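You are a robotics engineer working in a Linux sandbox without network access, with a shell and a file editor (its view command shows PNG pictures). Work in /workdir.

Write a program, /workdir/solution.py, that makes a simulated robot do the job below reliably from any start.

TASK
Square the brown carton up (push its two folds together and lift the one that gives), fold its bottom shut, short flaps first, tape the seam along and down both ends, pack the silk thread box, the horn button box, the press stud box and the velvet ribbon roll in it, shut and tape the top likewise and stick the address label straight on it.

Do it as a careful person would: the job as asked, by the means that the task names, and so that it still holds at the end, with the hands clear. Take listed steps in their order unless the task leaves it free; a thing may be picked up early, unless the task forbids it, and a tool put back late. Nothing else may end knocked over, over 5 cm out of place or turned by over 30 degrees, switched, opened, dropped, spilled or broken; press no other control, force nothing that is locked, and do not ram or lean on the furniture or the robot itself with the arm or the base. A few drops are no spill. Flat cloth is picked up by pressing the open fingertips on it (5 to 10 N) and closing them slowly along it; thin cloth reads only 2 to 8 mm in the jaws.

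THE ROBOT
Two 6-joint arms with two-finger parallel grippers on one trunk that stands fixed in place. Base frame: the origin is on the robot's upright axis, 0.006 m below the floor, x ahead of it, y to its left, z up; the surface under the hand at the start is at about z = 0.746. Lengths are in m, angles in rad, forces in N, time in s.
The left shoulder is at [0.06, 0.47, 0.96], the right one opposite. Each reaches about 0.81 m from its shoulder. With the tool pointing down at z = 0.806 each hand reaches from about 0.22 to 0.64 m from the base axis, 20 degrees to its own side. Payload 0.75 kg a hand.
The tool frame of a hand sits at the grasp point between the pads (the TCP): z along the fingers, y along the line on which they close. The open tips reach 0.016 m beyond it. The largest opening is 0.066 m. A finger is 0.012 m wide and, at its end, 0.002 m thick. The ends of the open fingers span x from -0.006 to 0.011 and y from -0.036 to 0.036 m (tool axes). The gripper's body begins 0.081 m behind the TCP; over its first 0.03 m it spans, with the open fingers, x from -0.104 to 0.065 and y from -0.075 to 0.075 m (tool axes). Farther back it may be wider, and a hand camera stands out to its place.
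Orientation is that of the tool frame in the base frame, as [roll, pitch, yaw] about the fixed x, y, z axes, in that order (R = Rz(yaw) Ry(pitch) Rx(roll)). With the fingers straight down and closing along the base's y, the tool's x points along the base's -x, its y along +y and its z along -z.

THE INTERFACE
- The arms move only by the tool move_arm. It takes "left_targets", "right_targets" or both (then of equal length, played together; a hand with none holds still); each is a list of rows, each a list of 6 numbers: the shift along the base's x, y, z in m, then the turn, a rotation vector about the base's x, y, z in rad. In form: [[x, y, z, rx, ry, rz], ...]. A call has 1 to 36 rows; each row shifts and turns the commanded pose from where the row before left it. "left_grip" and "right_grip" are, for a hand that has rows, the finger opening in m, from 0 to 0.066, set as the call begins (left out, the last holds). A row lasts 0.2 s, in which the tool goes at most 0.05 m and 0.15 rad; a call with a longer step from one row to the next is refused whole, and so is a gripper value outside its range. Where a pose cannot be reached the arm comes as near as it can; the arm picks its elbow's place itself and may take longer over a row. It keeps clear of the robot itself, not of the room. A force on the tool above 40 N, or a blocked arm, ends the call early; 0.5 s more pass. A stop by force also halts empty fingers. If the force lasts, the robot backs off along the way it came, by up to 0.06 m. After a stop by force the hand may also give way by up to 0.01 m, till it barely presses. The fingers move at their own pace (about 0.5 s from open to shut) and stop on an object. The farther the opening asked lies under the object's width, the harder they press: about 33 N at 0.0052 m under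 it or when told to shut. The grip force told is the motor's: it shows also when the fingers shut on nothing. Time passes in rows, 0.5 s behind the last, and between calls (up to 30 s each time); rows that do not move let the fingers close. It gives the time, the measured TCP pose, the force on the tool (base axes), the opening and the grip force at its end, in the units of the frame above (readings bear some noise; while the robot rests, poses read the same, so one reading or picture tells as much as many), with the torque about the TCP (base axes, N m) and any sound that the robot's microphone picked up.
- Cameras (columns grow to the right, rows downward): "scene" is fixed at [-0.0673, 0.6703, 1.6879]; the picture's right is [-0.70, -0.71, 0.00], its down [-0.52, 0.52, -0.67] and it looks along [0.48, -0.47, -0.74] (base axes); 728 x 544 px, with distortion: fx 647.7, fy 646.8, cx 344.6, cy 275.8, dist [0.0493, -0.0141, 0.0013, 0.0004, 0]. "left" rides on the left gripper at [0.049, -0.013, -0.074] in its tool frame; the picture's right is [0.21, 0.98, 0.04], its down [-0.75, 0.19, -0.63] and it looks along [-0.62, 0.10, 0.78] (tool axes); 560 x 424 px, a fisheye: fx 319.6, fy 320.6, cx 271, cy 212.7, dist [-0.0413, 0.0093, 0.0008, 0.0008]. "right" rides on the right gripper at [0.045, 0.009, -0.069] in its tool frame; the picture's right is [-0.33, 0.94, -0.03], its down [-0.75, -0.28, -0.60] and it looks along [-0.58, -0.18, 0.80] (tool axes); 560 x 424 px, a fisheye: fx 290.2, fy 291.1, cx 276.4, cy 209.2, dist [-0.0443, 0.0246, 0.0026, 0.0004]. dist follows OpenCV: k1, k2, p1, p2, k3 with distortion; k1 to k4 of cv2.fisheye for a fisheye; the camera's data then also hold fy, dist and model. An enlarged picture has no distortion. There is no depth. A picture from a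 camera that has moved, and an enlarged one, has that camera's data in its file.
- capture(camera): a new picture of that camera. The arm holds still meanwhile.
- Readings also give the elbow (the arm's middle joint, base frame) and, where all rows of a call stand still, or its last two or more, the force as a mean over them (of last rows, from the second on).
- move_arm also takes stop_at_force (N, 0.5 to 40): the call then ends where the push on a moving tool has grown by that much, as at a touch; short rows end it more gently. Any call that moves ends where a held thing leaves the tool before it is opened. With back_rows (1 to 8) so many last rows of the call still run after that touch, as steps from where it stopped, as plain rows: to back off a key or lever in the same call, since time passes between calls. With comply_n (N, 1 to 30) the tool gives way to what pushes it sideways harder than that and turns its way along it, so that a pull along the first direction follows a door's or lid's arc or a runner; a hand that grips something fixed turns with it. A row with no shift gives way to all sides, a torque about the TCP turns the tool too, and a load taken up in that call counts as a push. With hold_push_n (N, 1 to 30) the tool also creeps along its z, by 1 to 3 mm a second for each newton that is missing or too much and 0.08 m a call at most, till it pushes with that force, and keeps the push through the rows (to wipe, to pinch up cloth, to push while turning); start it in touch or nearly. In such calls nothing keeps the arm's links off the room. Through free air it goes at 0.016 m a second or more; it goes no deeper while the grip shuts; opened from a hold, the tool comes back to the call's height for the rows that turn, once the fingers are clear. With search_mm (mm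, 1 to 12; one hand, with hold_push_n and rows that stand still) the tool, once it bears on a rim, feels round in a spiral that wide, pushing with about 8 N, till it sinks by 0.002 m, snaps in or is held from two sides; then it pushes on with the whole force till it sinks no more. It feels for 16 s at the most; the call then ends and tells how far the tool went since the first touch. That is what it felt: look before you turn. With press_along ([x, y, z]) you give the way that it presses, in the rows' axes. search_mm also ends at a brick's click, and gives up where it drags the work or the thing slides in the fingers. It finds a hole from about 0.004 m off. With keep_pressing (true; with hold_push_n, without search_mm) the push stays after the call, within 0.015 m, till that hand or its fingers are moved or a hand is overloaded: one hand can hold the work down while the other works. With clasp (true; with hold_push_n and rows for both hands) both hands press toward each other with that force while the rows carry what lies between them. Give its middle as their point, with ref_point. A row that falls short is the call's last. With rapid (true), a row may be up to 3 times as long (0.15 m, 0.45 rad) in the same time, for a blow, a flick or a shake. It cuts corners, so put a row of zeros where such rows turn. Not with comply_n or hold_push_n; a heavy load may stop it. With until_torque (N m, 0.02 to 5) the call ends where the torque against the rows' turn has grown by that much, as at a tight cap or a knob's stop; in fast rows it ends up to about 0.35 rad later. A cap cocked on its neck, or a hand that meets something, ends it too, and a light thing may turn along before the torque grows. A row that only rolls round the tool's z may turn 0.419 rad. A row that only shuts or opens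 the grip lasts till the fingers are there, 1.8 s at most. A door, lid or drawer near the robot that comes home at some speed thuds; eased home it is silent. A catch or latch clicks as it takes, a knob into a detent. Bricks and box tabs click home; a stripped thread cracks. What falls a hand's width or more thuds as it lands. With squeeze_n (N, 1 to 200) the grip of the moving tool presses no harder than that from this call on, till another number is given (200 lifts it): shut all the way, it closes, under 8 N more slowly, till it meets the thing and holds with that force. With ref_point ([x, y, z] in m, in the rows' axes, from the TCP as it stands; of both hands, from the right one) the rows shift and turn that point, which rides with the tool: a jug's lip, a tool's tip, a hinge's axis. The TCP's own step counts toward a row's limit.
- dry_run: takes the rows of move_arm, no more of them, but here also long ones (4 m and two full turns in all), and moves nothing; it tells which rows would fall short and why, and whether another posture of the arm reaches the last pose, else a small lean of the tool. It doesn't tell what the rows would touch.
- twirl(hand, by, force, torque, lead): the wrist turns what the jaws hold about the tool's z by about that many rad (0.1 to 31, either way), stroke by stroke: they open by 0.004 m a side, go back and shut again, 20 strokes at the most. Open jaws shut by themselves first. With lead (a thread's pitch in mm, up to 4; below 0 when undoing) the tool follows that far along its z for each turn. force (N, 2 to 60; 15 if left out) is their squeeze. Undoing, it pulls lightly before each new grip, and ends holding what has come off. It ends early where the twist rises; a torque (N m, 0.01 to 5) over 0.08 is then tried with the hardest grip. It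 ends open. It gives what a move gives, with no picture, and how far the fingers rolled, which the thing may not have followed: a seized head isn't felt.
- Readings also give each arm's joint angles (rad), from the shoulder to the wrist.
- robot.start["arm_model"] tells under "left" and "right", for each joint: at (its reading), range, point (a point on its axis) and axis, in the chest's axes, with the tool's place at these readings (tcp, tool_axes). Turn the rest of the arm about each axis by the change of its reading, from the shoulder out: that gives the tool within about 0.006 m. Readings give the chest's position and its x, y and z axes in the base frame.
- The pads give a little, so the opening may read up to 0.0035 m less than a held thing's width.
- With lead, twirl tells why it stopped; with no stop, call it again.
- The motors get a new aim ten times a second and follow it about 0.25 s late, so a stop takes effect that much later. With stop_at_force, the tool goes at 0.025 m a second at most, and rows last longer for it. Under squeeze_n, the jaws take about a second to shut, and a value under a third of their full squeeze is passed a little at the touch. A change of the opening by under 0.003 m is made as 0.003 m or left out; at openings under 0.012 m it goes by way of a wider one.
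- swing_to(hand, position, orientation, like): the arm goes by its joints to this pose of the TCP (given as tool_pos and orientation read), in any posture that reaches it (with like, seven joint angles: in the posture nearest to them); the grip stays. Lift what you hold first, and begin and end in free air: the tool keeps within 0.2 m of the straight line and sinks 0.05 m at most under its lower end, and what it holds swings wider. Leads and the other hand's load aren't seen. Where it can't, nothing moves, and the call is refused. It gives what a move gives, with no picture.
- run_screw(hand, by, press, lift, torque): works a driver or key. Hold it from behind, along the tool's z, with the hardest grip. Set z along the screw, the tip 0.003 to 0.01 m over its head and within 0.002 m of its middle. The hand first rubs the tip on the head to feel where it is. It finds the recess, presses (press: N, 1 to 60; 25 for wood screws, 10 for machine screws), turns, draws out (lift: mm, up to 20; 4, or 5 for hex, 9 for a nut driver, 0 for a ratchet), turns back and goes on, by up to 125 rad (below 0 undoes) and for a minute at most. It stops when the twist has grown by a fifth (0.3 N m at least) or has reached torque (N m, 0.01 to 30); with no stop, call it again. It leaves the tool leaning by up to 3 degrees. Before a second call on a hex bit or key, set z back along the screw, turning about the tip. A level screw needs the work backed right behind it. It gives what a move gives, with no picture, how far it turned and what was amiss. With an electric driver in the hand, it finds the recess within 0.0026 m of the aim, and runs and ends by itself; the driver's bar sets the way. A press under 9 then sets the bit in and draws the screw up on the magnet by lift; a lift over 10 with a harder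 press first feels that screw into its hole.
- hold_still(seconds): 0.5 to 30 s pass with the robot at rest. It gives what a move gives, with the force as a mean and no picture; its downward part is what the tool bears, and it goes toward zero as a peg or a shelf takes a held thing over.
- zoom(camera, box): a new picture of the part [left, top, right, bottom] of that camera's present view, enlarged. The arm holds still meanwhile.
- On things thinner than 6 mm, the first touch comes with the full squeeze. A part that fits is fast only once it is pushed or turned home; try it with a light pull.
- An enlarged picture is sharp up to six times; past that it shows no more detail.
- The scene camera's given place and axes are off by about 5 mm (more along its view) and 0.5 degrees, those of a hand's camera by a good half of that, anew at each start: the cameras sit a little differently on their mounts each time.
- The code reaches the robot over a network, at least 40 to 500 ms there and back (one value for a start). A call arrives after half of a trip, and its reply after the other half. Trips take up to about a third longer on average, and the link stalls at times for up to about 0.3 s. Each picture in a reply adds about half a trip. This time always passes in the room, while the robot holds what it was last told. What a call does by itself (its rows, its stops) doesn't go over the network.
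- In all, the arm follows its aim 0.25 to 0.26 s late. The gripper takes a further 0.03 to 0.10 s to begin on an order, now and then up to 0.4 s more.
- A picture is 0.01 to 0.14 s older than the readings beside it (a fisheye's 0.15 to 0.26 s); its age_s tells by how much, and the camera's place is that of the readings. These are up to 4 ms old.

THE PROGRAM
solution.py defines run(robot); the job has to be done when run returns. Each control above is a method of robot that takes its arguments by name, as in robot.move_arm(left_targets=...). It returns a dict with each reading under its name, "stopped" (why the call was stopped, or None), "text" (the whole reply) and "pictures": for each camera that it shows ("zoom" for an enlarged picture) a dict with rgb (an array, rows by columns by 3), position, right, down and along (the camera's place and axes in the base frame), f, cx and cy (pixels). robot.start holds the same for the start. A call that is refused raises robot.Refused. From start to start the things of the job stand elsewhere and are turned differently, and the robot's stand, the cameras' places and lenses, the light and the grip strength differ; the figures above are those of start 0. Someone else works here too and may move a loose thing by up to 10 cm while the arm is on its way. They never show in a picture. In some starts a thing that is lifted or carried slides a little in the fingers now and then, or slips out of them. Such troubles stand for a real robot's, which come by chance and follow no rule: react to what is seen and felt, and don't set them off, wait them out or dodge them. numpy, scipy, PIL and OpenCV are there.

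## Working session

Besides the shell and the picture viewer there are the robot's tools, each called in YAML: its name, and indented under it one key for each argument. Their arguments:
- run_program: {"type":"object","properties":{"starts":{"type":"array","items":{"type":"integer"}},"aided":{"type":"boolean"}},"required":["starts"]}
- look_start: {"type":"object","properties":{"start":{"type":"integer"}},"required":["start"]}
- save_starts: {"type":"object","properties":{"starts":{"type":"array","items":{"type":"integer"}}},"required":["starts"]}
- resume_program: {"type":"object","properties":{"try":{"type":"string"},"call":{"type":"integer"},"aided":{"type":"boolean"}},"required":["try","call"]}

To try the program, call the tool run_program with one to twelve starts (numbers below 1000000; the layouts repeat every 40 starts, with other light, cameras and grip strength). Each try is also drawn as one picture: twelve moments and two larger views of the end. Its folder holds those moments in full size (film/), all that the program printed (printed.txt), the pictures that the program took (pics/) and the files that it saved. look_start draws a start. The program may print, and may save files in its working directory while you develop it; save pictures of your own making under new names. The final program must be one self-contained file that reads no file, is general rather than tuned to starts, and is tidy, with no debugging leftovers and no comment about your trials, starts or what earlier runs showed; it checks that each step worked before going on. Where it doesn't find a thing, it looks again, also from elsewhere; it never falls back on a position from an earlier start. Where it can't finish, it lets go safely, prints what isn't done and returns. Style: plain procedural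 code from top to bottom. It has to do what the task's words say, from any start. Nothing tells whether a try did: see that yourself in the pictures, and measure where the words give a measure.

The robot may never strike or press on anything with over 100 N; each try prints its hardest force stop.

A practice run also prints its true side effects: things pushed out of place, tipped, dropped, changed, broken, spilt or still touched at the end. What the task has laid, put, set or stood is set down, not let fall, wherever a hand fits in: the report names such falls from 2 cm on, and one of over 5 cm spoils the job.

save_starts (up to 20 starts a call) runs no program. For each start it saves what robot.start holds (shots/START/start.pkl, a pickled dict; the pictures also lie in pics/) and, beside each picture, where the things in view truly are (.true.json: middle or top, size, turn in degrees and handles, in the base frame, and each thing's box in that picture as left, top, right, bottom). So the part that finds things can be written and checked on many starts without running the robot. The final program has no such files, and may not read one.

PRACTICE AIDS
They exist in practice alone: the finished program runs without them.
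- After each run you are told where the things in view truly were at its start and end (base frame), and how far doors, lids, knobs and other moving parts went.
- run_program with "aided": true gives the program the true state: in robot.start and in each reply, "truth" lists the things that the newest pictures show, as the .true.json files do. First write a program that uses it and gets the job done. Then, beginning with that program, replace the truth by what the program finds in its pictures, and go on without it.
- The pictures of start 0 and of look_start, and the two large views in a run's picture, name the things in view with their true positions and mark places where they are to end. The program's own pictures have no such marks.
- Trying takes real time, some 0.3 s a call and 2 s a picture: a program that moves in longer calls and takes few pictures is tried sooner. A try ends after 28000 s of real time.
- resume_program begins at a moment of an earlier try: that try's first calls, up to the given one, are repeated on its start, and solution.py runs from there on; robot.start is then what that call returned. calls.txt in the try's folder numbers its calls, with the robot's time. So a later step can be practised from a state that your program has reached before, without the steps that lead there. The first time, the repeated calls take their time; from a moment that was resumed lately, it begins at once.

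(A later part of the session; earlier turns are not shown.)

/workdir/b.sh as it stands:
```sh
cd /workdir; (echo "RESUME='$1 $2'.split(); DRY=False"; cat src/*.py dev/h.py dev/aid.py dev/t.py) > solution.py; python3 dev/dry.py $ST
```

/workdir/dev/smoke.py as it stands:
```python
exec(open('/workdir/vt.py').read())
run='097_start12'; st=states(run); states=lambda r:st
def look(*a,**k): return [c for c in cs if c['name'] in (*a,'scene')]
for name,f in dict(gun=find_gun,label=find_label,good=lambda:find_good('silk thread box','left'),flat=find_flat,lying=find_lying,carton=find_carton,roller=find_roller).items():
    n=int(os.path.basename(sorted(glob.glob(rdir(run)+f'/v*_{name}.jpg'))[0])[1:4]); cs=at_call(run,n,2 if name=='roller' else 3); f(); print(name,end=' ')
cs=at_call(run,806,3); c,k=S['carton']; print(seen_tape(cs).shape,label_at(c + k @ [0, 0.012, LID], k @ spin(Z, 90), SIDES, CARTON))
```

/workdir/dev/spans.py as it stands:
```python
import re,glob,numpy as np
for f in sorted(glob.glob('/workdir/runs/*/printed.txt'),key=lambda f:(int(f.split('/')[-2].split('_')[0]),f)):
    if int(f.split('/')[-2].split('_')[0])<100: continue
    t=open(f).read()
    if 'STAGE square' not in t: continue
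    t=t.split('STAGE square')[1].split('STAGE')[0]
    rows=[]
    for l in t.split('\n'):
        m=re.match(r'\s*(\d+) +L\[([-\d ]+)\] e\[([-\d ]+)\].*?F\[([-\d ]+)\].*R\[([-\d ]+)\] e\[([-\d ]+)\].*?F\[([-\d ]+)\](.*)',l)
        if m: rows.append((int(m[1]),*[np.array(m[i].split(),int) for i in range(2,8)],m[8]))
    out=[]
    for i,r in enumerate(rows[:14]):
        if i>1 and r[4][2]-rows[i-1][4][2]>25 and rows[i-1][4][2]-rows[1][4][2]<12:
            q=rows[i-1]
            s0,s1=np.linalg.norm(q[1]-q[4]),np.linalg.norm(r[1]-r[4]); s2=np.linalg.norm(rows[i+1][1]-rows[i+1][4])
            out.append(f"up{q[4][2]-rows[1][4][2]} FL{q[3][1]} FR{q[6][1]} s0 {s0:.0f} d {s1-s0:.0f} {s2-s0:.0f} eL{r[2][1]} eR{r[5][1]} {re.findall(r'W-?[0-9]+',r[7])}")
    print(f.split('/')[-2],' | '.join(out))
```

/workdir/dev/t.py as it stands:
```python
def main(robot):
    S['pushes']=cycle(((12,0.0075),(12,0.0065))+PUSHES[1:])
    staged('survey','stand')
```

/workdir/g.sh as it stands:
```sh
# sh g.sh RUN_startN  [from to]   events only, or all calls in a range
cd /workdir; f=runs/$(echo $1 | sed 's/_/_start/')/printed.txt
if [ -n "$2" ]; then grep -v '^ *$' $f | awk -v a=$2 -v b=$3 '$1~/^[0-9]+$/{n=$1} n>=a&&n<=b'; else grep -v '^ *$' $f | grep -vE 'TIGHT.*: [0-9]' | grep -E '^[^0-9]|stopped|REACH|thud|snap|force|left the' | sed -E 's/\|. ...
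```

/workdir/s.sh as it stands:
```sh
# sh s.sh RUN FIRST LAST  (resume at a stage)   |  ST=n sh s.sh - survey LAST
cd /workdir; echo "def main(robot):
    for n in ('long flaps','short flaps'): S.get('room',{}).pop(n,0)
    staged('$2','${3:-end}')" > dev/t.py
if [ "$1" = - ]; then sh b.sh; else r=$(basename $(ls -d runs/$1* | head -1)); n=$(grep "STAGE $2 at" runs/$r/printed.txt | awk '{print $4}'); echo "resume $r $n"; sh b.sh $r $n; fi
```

run_program:
  starts: [105,41,42,44]
  aided: true

```text
start 105: the program ran to its end; ended at 476 s after 242 calls; force stops 0; side effects: none; picture: runs/118_start105/film.png
truly, at the start (base frame, m): brown carton middle [0.44, -0.198, 0.759], turned -94.0 degrees; silk thread box middle [0.301, 0.025, 0.773], turned 24.0 degrees; brown carton inside top [0.396, -0.195, 0.836], turned -94.0 degrees; horn button box middle [0.341, 0.135, 0.772], turned 150.0 degrees; press stud box middle [0.461, 0.134, 0.77], turned 10.0 degrees; velvet ribbon roll middle [0.427, 0.0, 0.771], turned -179.0 degrees; address label middle [0.532, 0.02, 0.832], turned -94.0 degrees; label feeder middle [0.558, 0.018, 0.795], turned -94.0 degrees; brown carton left bottom flap middle [0.358, -0.162, 0.766], turned to 0.0 degrees (shut 90.0, open 0.0); brown carton front bottom flap middle [0.352, -0.191, 0.759], turned to 0.0 degrees (shut 90.0, open 0.0); brown carton left wall middle [0.442, -0.168, 0.766], turned to 2.0 degrees (shut 90.0, open 0.0); brown carton back bottom flap middle [0.34, -0.341, 0.768], turned to 0.0 degrees (shut 90.0, open 0.0); black project board middle [0.429, -0.273, 0.751], turned -94.0 degrees; brown carton right bottom flap middle [0.342, -0.371, 0.762], turned to -0.0 degrees (shut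 90.0, open 0.0); brown carton back wall middle [0.429, -0.348, 0.768], turned to 178.0 degrees (shut 90.0, open 0.0); brown carton left top flap middle [0.527, -0.175, 0.766], turned to 0.0 degrees (shut 90.0, open 0.0)
truly, at the end (base frame, m): brown carton middle [0.33, -0.212, 0.884], turned -54.0 degrees; silk thread box middle [0.301, 0.025, 0.773], turned 24.0 degrees; brown carton inside top [0.392, -0.167, 0.928], turned -54.0 degrees; horn button box middle [0.341, 0.135, 0.772], turned 150.0 degrees; press stud box middle [0.461, 0.134, 0.77], turned 10.0 degrees; velvet ribbon roll middle [0.407, 0.049, 0.771], turned -179.0 degrees; address label middle [0.532, 0.02, 0.832], turned -94.0 degrees; brown carton back bottom flap middle [0.455, -0.125, 0.973], turned to 1.1 degrees (shut 90.0, open 0.0); brown carton right bottom flap middle [0.456, -0.255, 0.969], turned to -0.0 degrees (shut 90.0, open 0.0); brown carton left bottom flap middle [0.33, -0.082, 0.969], turned to 0.0 degrees (shut 90.0, open 0.0); brown carton back wall middle [0.456, -0.125, 0.884], turned to 91.4 degrees (shut 90.0, open 0.0); brown carton front bottom flap middle [0.33, -0.212, 0.973], turned to 0.1 degrees (shut 90.0, open 0.0); brown carton right wall middle [0.456, -0.255, 0.884], turned to 88.6 degrees (shut 90.0, open 0.0); brown carton left wall middle [0.33, -0.082, 0.884], turned to 88.6 degrees (shut 90.0, open 0.0); brown carton back top flap middle [0.456, -0.125, 0.795], turned to 0.9 degrees (shut 90.0, open 0.0); brown carton right top flap middle [0.456, -0.255, 0.799], turned to -0.0 degrees (shut 90.0, open 0.0)
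truly, parts that move: brown carton left bottom flap turns from 90 (shut) to 0 (open) degrees: 0 at the start, 0 to 0 on the way, 0 at the end; brown carton front bottom flap turns from 90 (shut) to 0 (open) degrees: 0 at the start, 0 to 0.1 on the way, 0.1 at the end; brown carton left wall turns from 90 (shut) to 0 (open) degrees: 2 at the start, 2 to 135 on the way, 88.6 at the end; brown carton back bottom flap turns from 90 (shut) to 0 (open) degrees: 0 at the start, -1.8 to 1.1 on the way, 1.1 at the end; brown carton right bottom flap turns from 90 (shut) to 0 (open) degrees: -0 at the start, -0 to -0 on the way, -0 at the end; brown carton back wall turns from 90 (shut) to 0 (open) degrees: 178 at the start, 45 to 178 on the way, 91.4 at the end; brown carton left top flap turns from 90 (shut) to 0 (open) degrees: 0 at the start, 0 to 0 on the way, 0 at the end; brown carton right wall turns from 90 (shut) to 0 (open) degrees: 2 at the start, 2 to 135 on the way, 88.6 at the end

start 41: the program ran to its end; ended at 361 s after 183 calls; force stops 0; side effects: none; picture: runs/118_start41/film.png
truly, at the start (base frame, m): brown carton middle [0.439, -0.085, 0.747], turned -101.0 degrees; silk thread box middle [0.356, 0.124, 0.76], turned -93.0 degrees; brown carton inside top [0.395, -0.076, 0.823], turned -101.0 degrees; horn button box middle [0.359, 0.227, 0.759], turned 81.0 degrees; press stud box middle [0.465, 0.207, 0.757], turned -19.0 degrees; velvet ribbon roll middle [0.439, 0.065, 0.758], turned -178.0 degrees; address label middle [0.556, 0.121, 0.82], turned -101.0 degrees; brown carton left bottom flap middle [0.361, -0.039, 0.753], turned to 0.0 degrees (shut 90.0, open 0.0); brown carton front bottom flap middle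 [0.352, -0.067, 0.747], turned to 0.0 degrees (shut 90.0, open 0.0); label feeder middle [0.582, 0.116, 0.782], turned -101.0 degrees; brown carton left wall middle [0.445, -0.055, 0.753], turned to 2.0 degrees (shut 90.0, open 0.0); brown carton back bottom flap middle [0.322, -0.214, 0.756], turned to 0.0 degrees (shut 90.0, open 0.0); black project board middle [0.419, -0.157, 0.739], turned -101.0 degrees; brown carton back wall middle [0.409, -0.232, 0.756], turned to 178.0 degrees (shut 90.0, open 0.0); brown carton right wall middle [0.403, -0.262, 0.749], turned to 2.0 degrees (shut 90.0, open 0.0); brown carton left top flap middle [0.528, -0.072, 0.753], turned to 0.0 degrees (shut 90.0, open 0.0)
truly, at the end (base frame, m): brown carton middle [0.33, -0.223, 0.871], turned -55.0 degrees; silk thread box middle [0.356, 0.124, 0.76], turned -93.0 degrees; brown carton inside top [0.392, -0.179, 0.916], turned -55.0 degrees; horn button box middle [0.359, 0.227, 0.759], turned 81.0 degrees; press stud box middle [0.465, 0.207, 0.757], turned -19.0 degrees; velvet ribbon roll middle [0.377, 0.351, 0.746], turned -178.0 degrees; address label middle [0.556, 0.121, 0.82], turned -101.0 degrees; brown carton back bottom flap middle [0.456, -0.137, 0.96], turned to 1.4 degrees (shut 90.0, open 0.0); brown carton left bottom flap middle [0.332, -0.093, 0.956], turned to 0.0 degrees (shut 90.0, open 0.0); brown carton right bottom flap middle [0.455, -0.267, 0.956], turned to -0.0 degrees (shut 90.0, open 0.0); brown carton back wall middle [0.457, -0.137, 0.871], turned to 91.1 degrees (shut 90.0, open 0.0); brown carton front bottom flap middle [0.33, -0.223, 0.96], turned to 0.2 degrees (shut 90.0, open 0.0); brown carton left wall middle [0.332, -0.093, 0.871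], turned to 88.9 degrees (shut 90.0, open 0.0); brown carton right wall middle [0.455, -0.267, 0.871], turned to 88.9 degrees (shut 90.0, open 0.0); brown carton back top flap middle [0.456, -0.137, 0.783], turned to 1.1 degrees (shut 90.0, open 0.0); brown carton left top flap middle [0.332, -0.093, 0.787], turned to 0.0 degrees (shut 90.0, open 0.0)
truly, parts that move: brown carton left bottom flap turns from 90 (shut) to 0 (open) degrees: 0 at the start, 0 to 0 on the way, 0 at the end; brown carton front bottom flap turns from 90 (shut) to 0 (open) degrees: 0 at the start, 0 to 0.2 on the way, 0.2 at the end; brown carton left wall turns from 90 (shut) to 0 (open) degrees: 2 at the start, 2 to 135 on the way, 88.9 at the end; brown carton back bottom flap turns from 90 (shut) to 0 (open) degrees: 0 at the start, -1.7 to 1.4 on the way, 1.4 at the end; brown carton back wall turns from 90 (shut) to 0 (open) degrees: 178 at the start, 45 to 178 on the way, 91.1 at the end; brown carton right wall turns from 90 (shut) to 0 (open) degrees: 2 at the start, 2 to 135 on the way, 88.9 at the end; brown carton left top flap turns from 90 (shut) to 0 (open) degrees: 0 at the start, 0 to 0 on the way, 0 at the end; brown carton front top flap turns from 90 (shut) to 0 (open) degrees: 0 at the start, 0 to 0 on the way, 0 at the end

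start 42: the program ran to its end; ended at 506 s after 247 calls; force stops 0; side effects: none; picture: runs/118_start42/film.png
truly, at the start (base frame, m): brown carton middle [0.424, -0.089, 0.758], turned -90.0 degrees; silk thread box middle [0.288, 0.1, 0.772], turned 90.0 degrees; brown carton inside top [0.38, -0.089, 0.835], turned -90.0 degrees; horn button box middle [0.346, 0.249, 0.771], turned 147.0 degrees; press stud box middle [0.48, 0.257, 0.769], turned -102.0 degrees; velvet ribbon roll middle [0.377, 0.079, 0.77], turned 155.0 degrees; address label middle [0.498, 0.136, 0.832], turned -90.0 degrees; brown carton front bottom flap middle [0.335, -0.089, 0.758], turned to 0.0 degrees (shut 90.0, open 0.0); brown carton left bottom flap middle [0.339, -0.059, 0.765], turned to 0.0 degrees (shut 90.0, open 0.0); brown carton back bottom flap middle [0.336, -0.239, 0.768], turned to 0.0 degrees (shut 90.0, open 0.0); brown carton left wall middle [0.424, -0.059, 0.765], turned to 2.0 degrees (shut 90.0, open 0.0); black project board middle [0.42, -0.164, 0.751], turned -90.0 degrees; brown carton back wall middle [0.425, -0.239, 0.768], turned to 178.0 degrees (shut 90.0, open 0.0); brown carton right bottom flap middle [0.34, -0.269, 0.761], turned to -0.0 degrees (shut 90.0, open 0.0); brown carton left top flap middle [0.509, -0.058, 0.765], turned to 0.0 degrees (shut 90.0, open 0.0); brown carton front top flap middle [0.513, -0.089, 0.758], turned to 0.0 degrees (shut 90.0, open 0.0)
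truly, at the end (base frame, m): brown carton middle [0.332, -0.235, 0.883], turned -55.0 degrees; silk thread box middle [0.288, 0.1, 0.772], turned 90.0 degrees; brown carton inside top [0.395, -0.191, 0.928], turned -55.0 degrees; horn button box middle [0.347, 0.249, 0.771], turned 147.0 degrees; press stud box middle [0.48, 0.257, 0.769], turned -102.0 degrees; velvet ribbon roll middle [0.276, 0.19, 0.77], turned 154.0 degrees; address label middle [0.498, 0.136, 0.832], turned -90.0 degrees; brown carton back bottom flap middle [0.458, -0.149, 0.972], turned to 1.4 degrees (shut 90.0, open 0.0); brown carton left bottom flap middle [0.334, -0.105, 0.968], turned to 0.0 degrees (shut 90.0, open 0.0); brown carton back wall middle [0.459, -0.148, 0.883], turned to 91.0 degrees (shut 90.0, open 0.0); brown carton front bottom flap middle [0.332, -0.235, 0.972], turned to 0.1 degrees (shut 90.0, open 0.0); brown carton right bottom flap middle [0.457, -0.279, 0.968], turned to -0.0 degrees (shut 90.0, open 0.0); brown carton left wall middle [0.334, -0.105, 0.883], turned to 89.0 degrees (shut 90.0, open 0.0); brown carton right wall middle [0.457, -0.279, 0.883], turned to 89.0 degrees (shut 90.0, open 0.0); brown carton back top flap middle [0.458, -0.149, 0.794], turned to 1.2 degrees (shut 90.0, open 0.0); brown carton left top flap middle [0.334, -0.105, 0.798], turned to 0.0 degrees (shut 90.0, open 0.0)
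truly, parts that move: brown carton front bottom flap turns from 90 (shut) to 0 (open) degrees: 0 at the start, 0 to 0.1 on the way, 0.1 at the end; brown carton left bottom flap turns from 90 (shut) to 0 (open) degrees: 0 at the start, 0 to 0 on the way, 0 at the end; brown carton back bottom flap turns from 90 (shut) to 0 (open) degrees: 0 at the start, -1.7 to 1.9 on the way, 1.4 at the end; brown carton left wall turns from 90 (shut) to 0 (open) degrees: 2 at the start, 2 to 135 on the way, 89 at the end; brown carton back wall turns from 90 (shut) to 0 (open) degrees: 178 at the start, 45 to 178 on the way, 91 at the end; brown carton right bottom flap turns from 90 (shut) to 0 (open) degrees: -0 at the start, -0 to -0 on the way, -0 at the end; brown carton left top flap turns from 90 (shut) to 0 (open) degrees: 0 at the start, 0 to 0 on the way, 0 at the end; brown carton front top flap turns from 90 (shut) to 0 (open) degrees: 0 at the start, 0 to 0 on the way, 0 at the end

start 44: the program ran to its end; ended at 517 s after 245 calls; force stops 0; side effects: none; picture: runs/118_start44/film.png
truly, at the start (base frame, m): brown carton middle [0.495, -0.209, 0.759], turned -95.0 degrees; silk thread box middle [0.375, -0.003, 0.772], turned -9.0 degrees; brown carton inside top [0.45, -0.205, 0.836], turned -95.0 degrees; horn button box middle [0.398, 0.114, 0.771], turned -73.0 degrees; press stud box middle [0.547, 0.12, 0.769], turned 72.0 degrees; velvet ribbon roll middle [0.492, -0.016, 0.771], turned -97.0 degrees; address label middle [0.589, 0.009, 0.832], turned -95.0 degrees; brown carton back bottom flap middle [0.393, -0.351, 0.768], turned to 0.0 degrees (shut 90.0, open 0.0); brown carton front bottom flap middle [0.406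, -0.201, 0.759], turned to 0.0 degrees (shut 90.0, open 0.0); brown carton left bottom flap middle [0.413, -0.172, 0.765], turned to 0.0 degrees (shut 90.0, open 0.0); brown carton right bottom flap middle [0.395, -0.381, 0.762], turned to -0.0 degrees (shut 90.0, open 0.0); brown carton back wall middle [0.482, -0.358, 0.768], turned to 178.0 degrees (shut 90.0, open 0.0); label feeder middle [0.614, 0.007, 0.795], turned -95.0 degrees; black project board middle [0.483, -0.283, 0.751], turned -95.0 degrees; brown carton left wall middle [0.497, -0.179, 0.765], turned to 2.0 degrees (shut 90.0, open 0.0); brown carton right wall middle [0.479, -0.388, 0.762], turned to 2.0 degrees (shut 90.0, open 0.0)
truly, at the end (base frame, m): brown carton middle [0.342, -0.225, 0.884], turned -55.0 degrees; silk thread box middle [0.382, 0.215, 0.76], turned 0.0 degrees; brown carton inside top [0.405, -0.181, 0.928], turned -55.0 degrees; horn button box middle [0.398, 0.114, 0.771], turned -73.0 degrees; press stud box middle [0.547, 0.12, 0.769], turned 72.0 degrees; velvet ribbon roll middle [0.492, -0.016, 0.771], turned -97.0 degrees; address label middle [0.589, 0.009, 0.832], turned -95.0 degrees; brown carton back bottom flap middle [0.465, -0.134, 0.973], turned to 1.4 degrees (shut 90.0, open 0.0); brown carton left bottom flap middle [0.343, -0.091, 0.969], turned to 0.0 degrees (shut 90.0, open 0.0); brown carton back wall middle [0.466, -0.134, 0.884], turned to 88.6 degrees (shut 90.0, open 0.0); brown carton right bottom flap middle [0.465, -0.267, 0.969], turned to -0.0 degrees (shut 90.0, open 0.0); brown carton front bottom flap middle [0.342, -0.225, 0.973], turned to 0.1 degrees (shut 90.0, open 0.0); brown carton left wall middle [0.343, -0.091, 0.884],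 turned to 91.4 degrees (shut 90.0, open 0.0); brown carton right wall middle [0.465, -0.267, 0.884], turned to 91.4 degrees (shut 90.0, open 0.0); brown carton back top flap middle [0.466, -0.134, 0.795], turned to 0.8 degrees (shut 90.0, open 0.0); brown carton left top flap middle [0.343, -0.091, 0.799], turned to 0.0 degrees (shut 90.0, open 0.0)
truly, parts that move: brown carton back bottom flap turns from 90 (shut) to 0 (open) degrees: 0 at the start, -1.7 to 1.4 on the way, 1.4 at the end; brown carton front bottom flap turns from 90 (shut) to 0 (open) degrees: 0 at the start, 0 to 0.1 on the way, 0.1 at the end; brown carton left bottom flap turns from 90 (shut) to 0 (open) degrees: 0 at the start, 0 to 0 on the way, 0 at the end; brown carton right bottom flap turns from 90 (shut) to 0 (open) degrees: -0 at the start, -0 to -0 on the way, -0 at the end; brown carton back wall turns from 90 (shut) to 0 (open) degrees: 178 at the start, 45 to 178 on the way, 88.6 at the end; brown carton left wall turns from 90 (shut) to 0 (open) degrees: 2 at the start, 2 to 135 on the way, 91.4 at the end; brown carton right wall turns from 90 (shut) to 0 (open) degrees: 2 at the start, 2 to 135 on the way, 91.4 at the end; brown carton back top flap turns from 90 (shut) to 0 (open) degrees: 0 at the start, 0 to 0.8 on the way, 0.8 at the end
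```

```bash
cd /workdir; python3 dev/spans.py | tail -4; for s in 105 41 42 44; do echo "== $s"; sh g.sh 118_$s | sed -n '/STAGE square/,$p' | grep -vE "good|ASIDE" | tr '\n' ';' | cut -c1-900; echo; done
```

```text
118_start105 up11 FL17 FR-10 s0 363 d -22 32 eL1 eR0 ['W2'] | up10 FL21 FR-12 s0 364 d -23 32 eL0 eR-1 ['W2']
118_start41 up4 FL17 FR-16 s0 369 d -13 -53 eL8 eR-8 ['W32']
118_start42 up10 FL16 FR-5 s0 360 d -20 -53 eL2 eR0 ['W2'] | up9 FL19 FR-7 s0 362 d -22 -53 eL2 eR-2 ['W2']
118_start44 up7 FL27 FR-17 s0 371 d -33 23 eL-1 eR-1 ['W2']
== 105
STAGE square at 126; flat q0.85/94 [-1,-5,0] ; SLIDE [-33,19,0] 0; flat q0.82/387 [-1,-3,0] miss [5,6,0] 0 ; flat q0.80/142 [-1,-4,1] ;Trouble: a fingertip has slipped off its fold; flat q0.81/157 [-1,-4,1] ; flat q0.78/145 [-1,-4,1] ;Trouble: a fingertip has slipped off its fold; flat q0.78/165 [-2,-3,0] ; flat q0.77/118 [-2,-3,1] ; lying q0.61/951 [-1,-4,0] 2 ;STAGE stand at 228; lying q0.61/949 [-1,-5,0] 2 ;STAGE brace at 242;END 242 476;

== 41
STAGE square at 118; flat q0.81/129 [-3,0,-1] ; flat q0.69/235 [-2,0,-1] ; lying q0.60/949 [-1,0,-1] 2 ;STAGE stand at 168; lying q0.60/950 [-1,0,-1] 2 ;STAGE brace at 183;END 183 361;

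== 42
STAGE square at 118; flat q0.76/333 [-3,-1,0] ; flat q0.82/246 [-2,0,0] ; flat q0.86/585 [-2,0,0] ; flat q0.81/295 [-1,0,0] ;Trouble: the carton has sprung back; flat q0.84/586 [-2,-1,0] ; flat q0.78/269 [-2,-1,0] ; lying q0.58/1065 [-1,-1,1] -9 ;STAGE stand at 231; lying q0.59/1064 [-1,-1,1] -9 ;STAGE brace at 247;END 247 506;

== 44
STAGE square at 133; flat q0.76/170 [-2,1,0] ; SLIDE [-78,29,0] 0; flat q0.81/360 [-1,0,1] miss [6,3,1] 1 ; flat q0.71/187 [-1,1,1] ;Trouble: a fingertip has slipped off its fold; flat q0.73/184 [-1,1,0] ; flat q0.77/188 [0,1,0] ;Trouble: a fingertip has slipped off its fold; flat q0.72/204 [0,1,0] ; flat q0.79/180 [0,1,0] ; lying q0.58/922 [-1,0,0] -2 ;STAGE stand at 231; lying q0.58/919 [-1,0,0] -2 ;STAGE brace at 245;END 245 516;
```

```bash
cd /workdir && python3 dev/smoke.py 2>&1 | tail -1; ST=12 sh s.sh - survey end | tail -1; head -1 solution.py; tail -4 solution.py
```

```text
gun label good flat lying carton roller (15,) 0.01581221324861088
END 417 1132
RESUME=' '.split(); DRY=False
    _travel(side,way,opening)
def main(robot):
    for n in ('long flaps','short flaps'): S.get('room',{}).pop(n,0)
    staged('survey','end')
```

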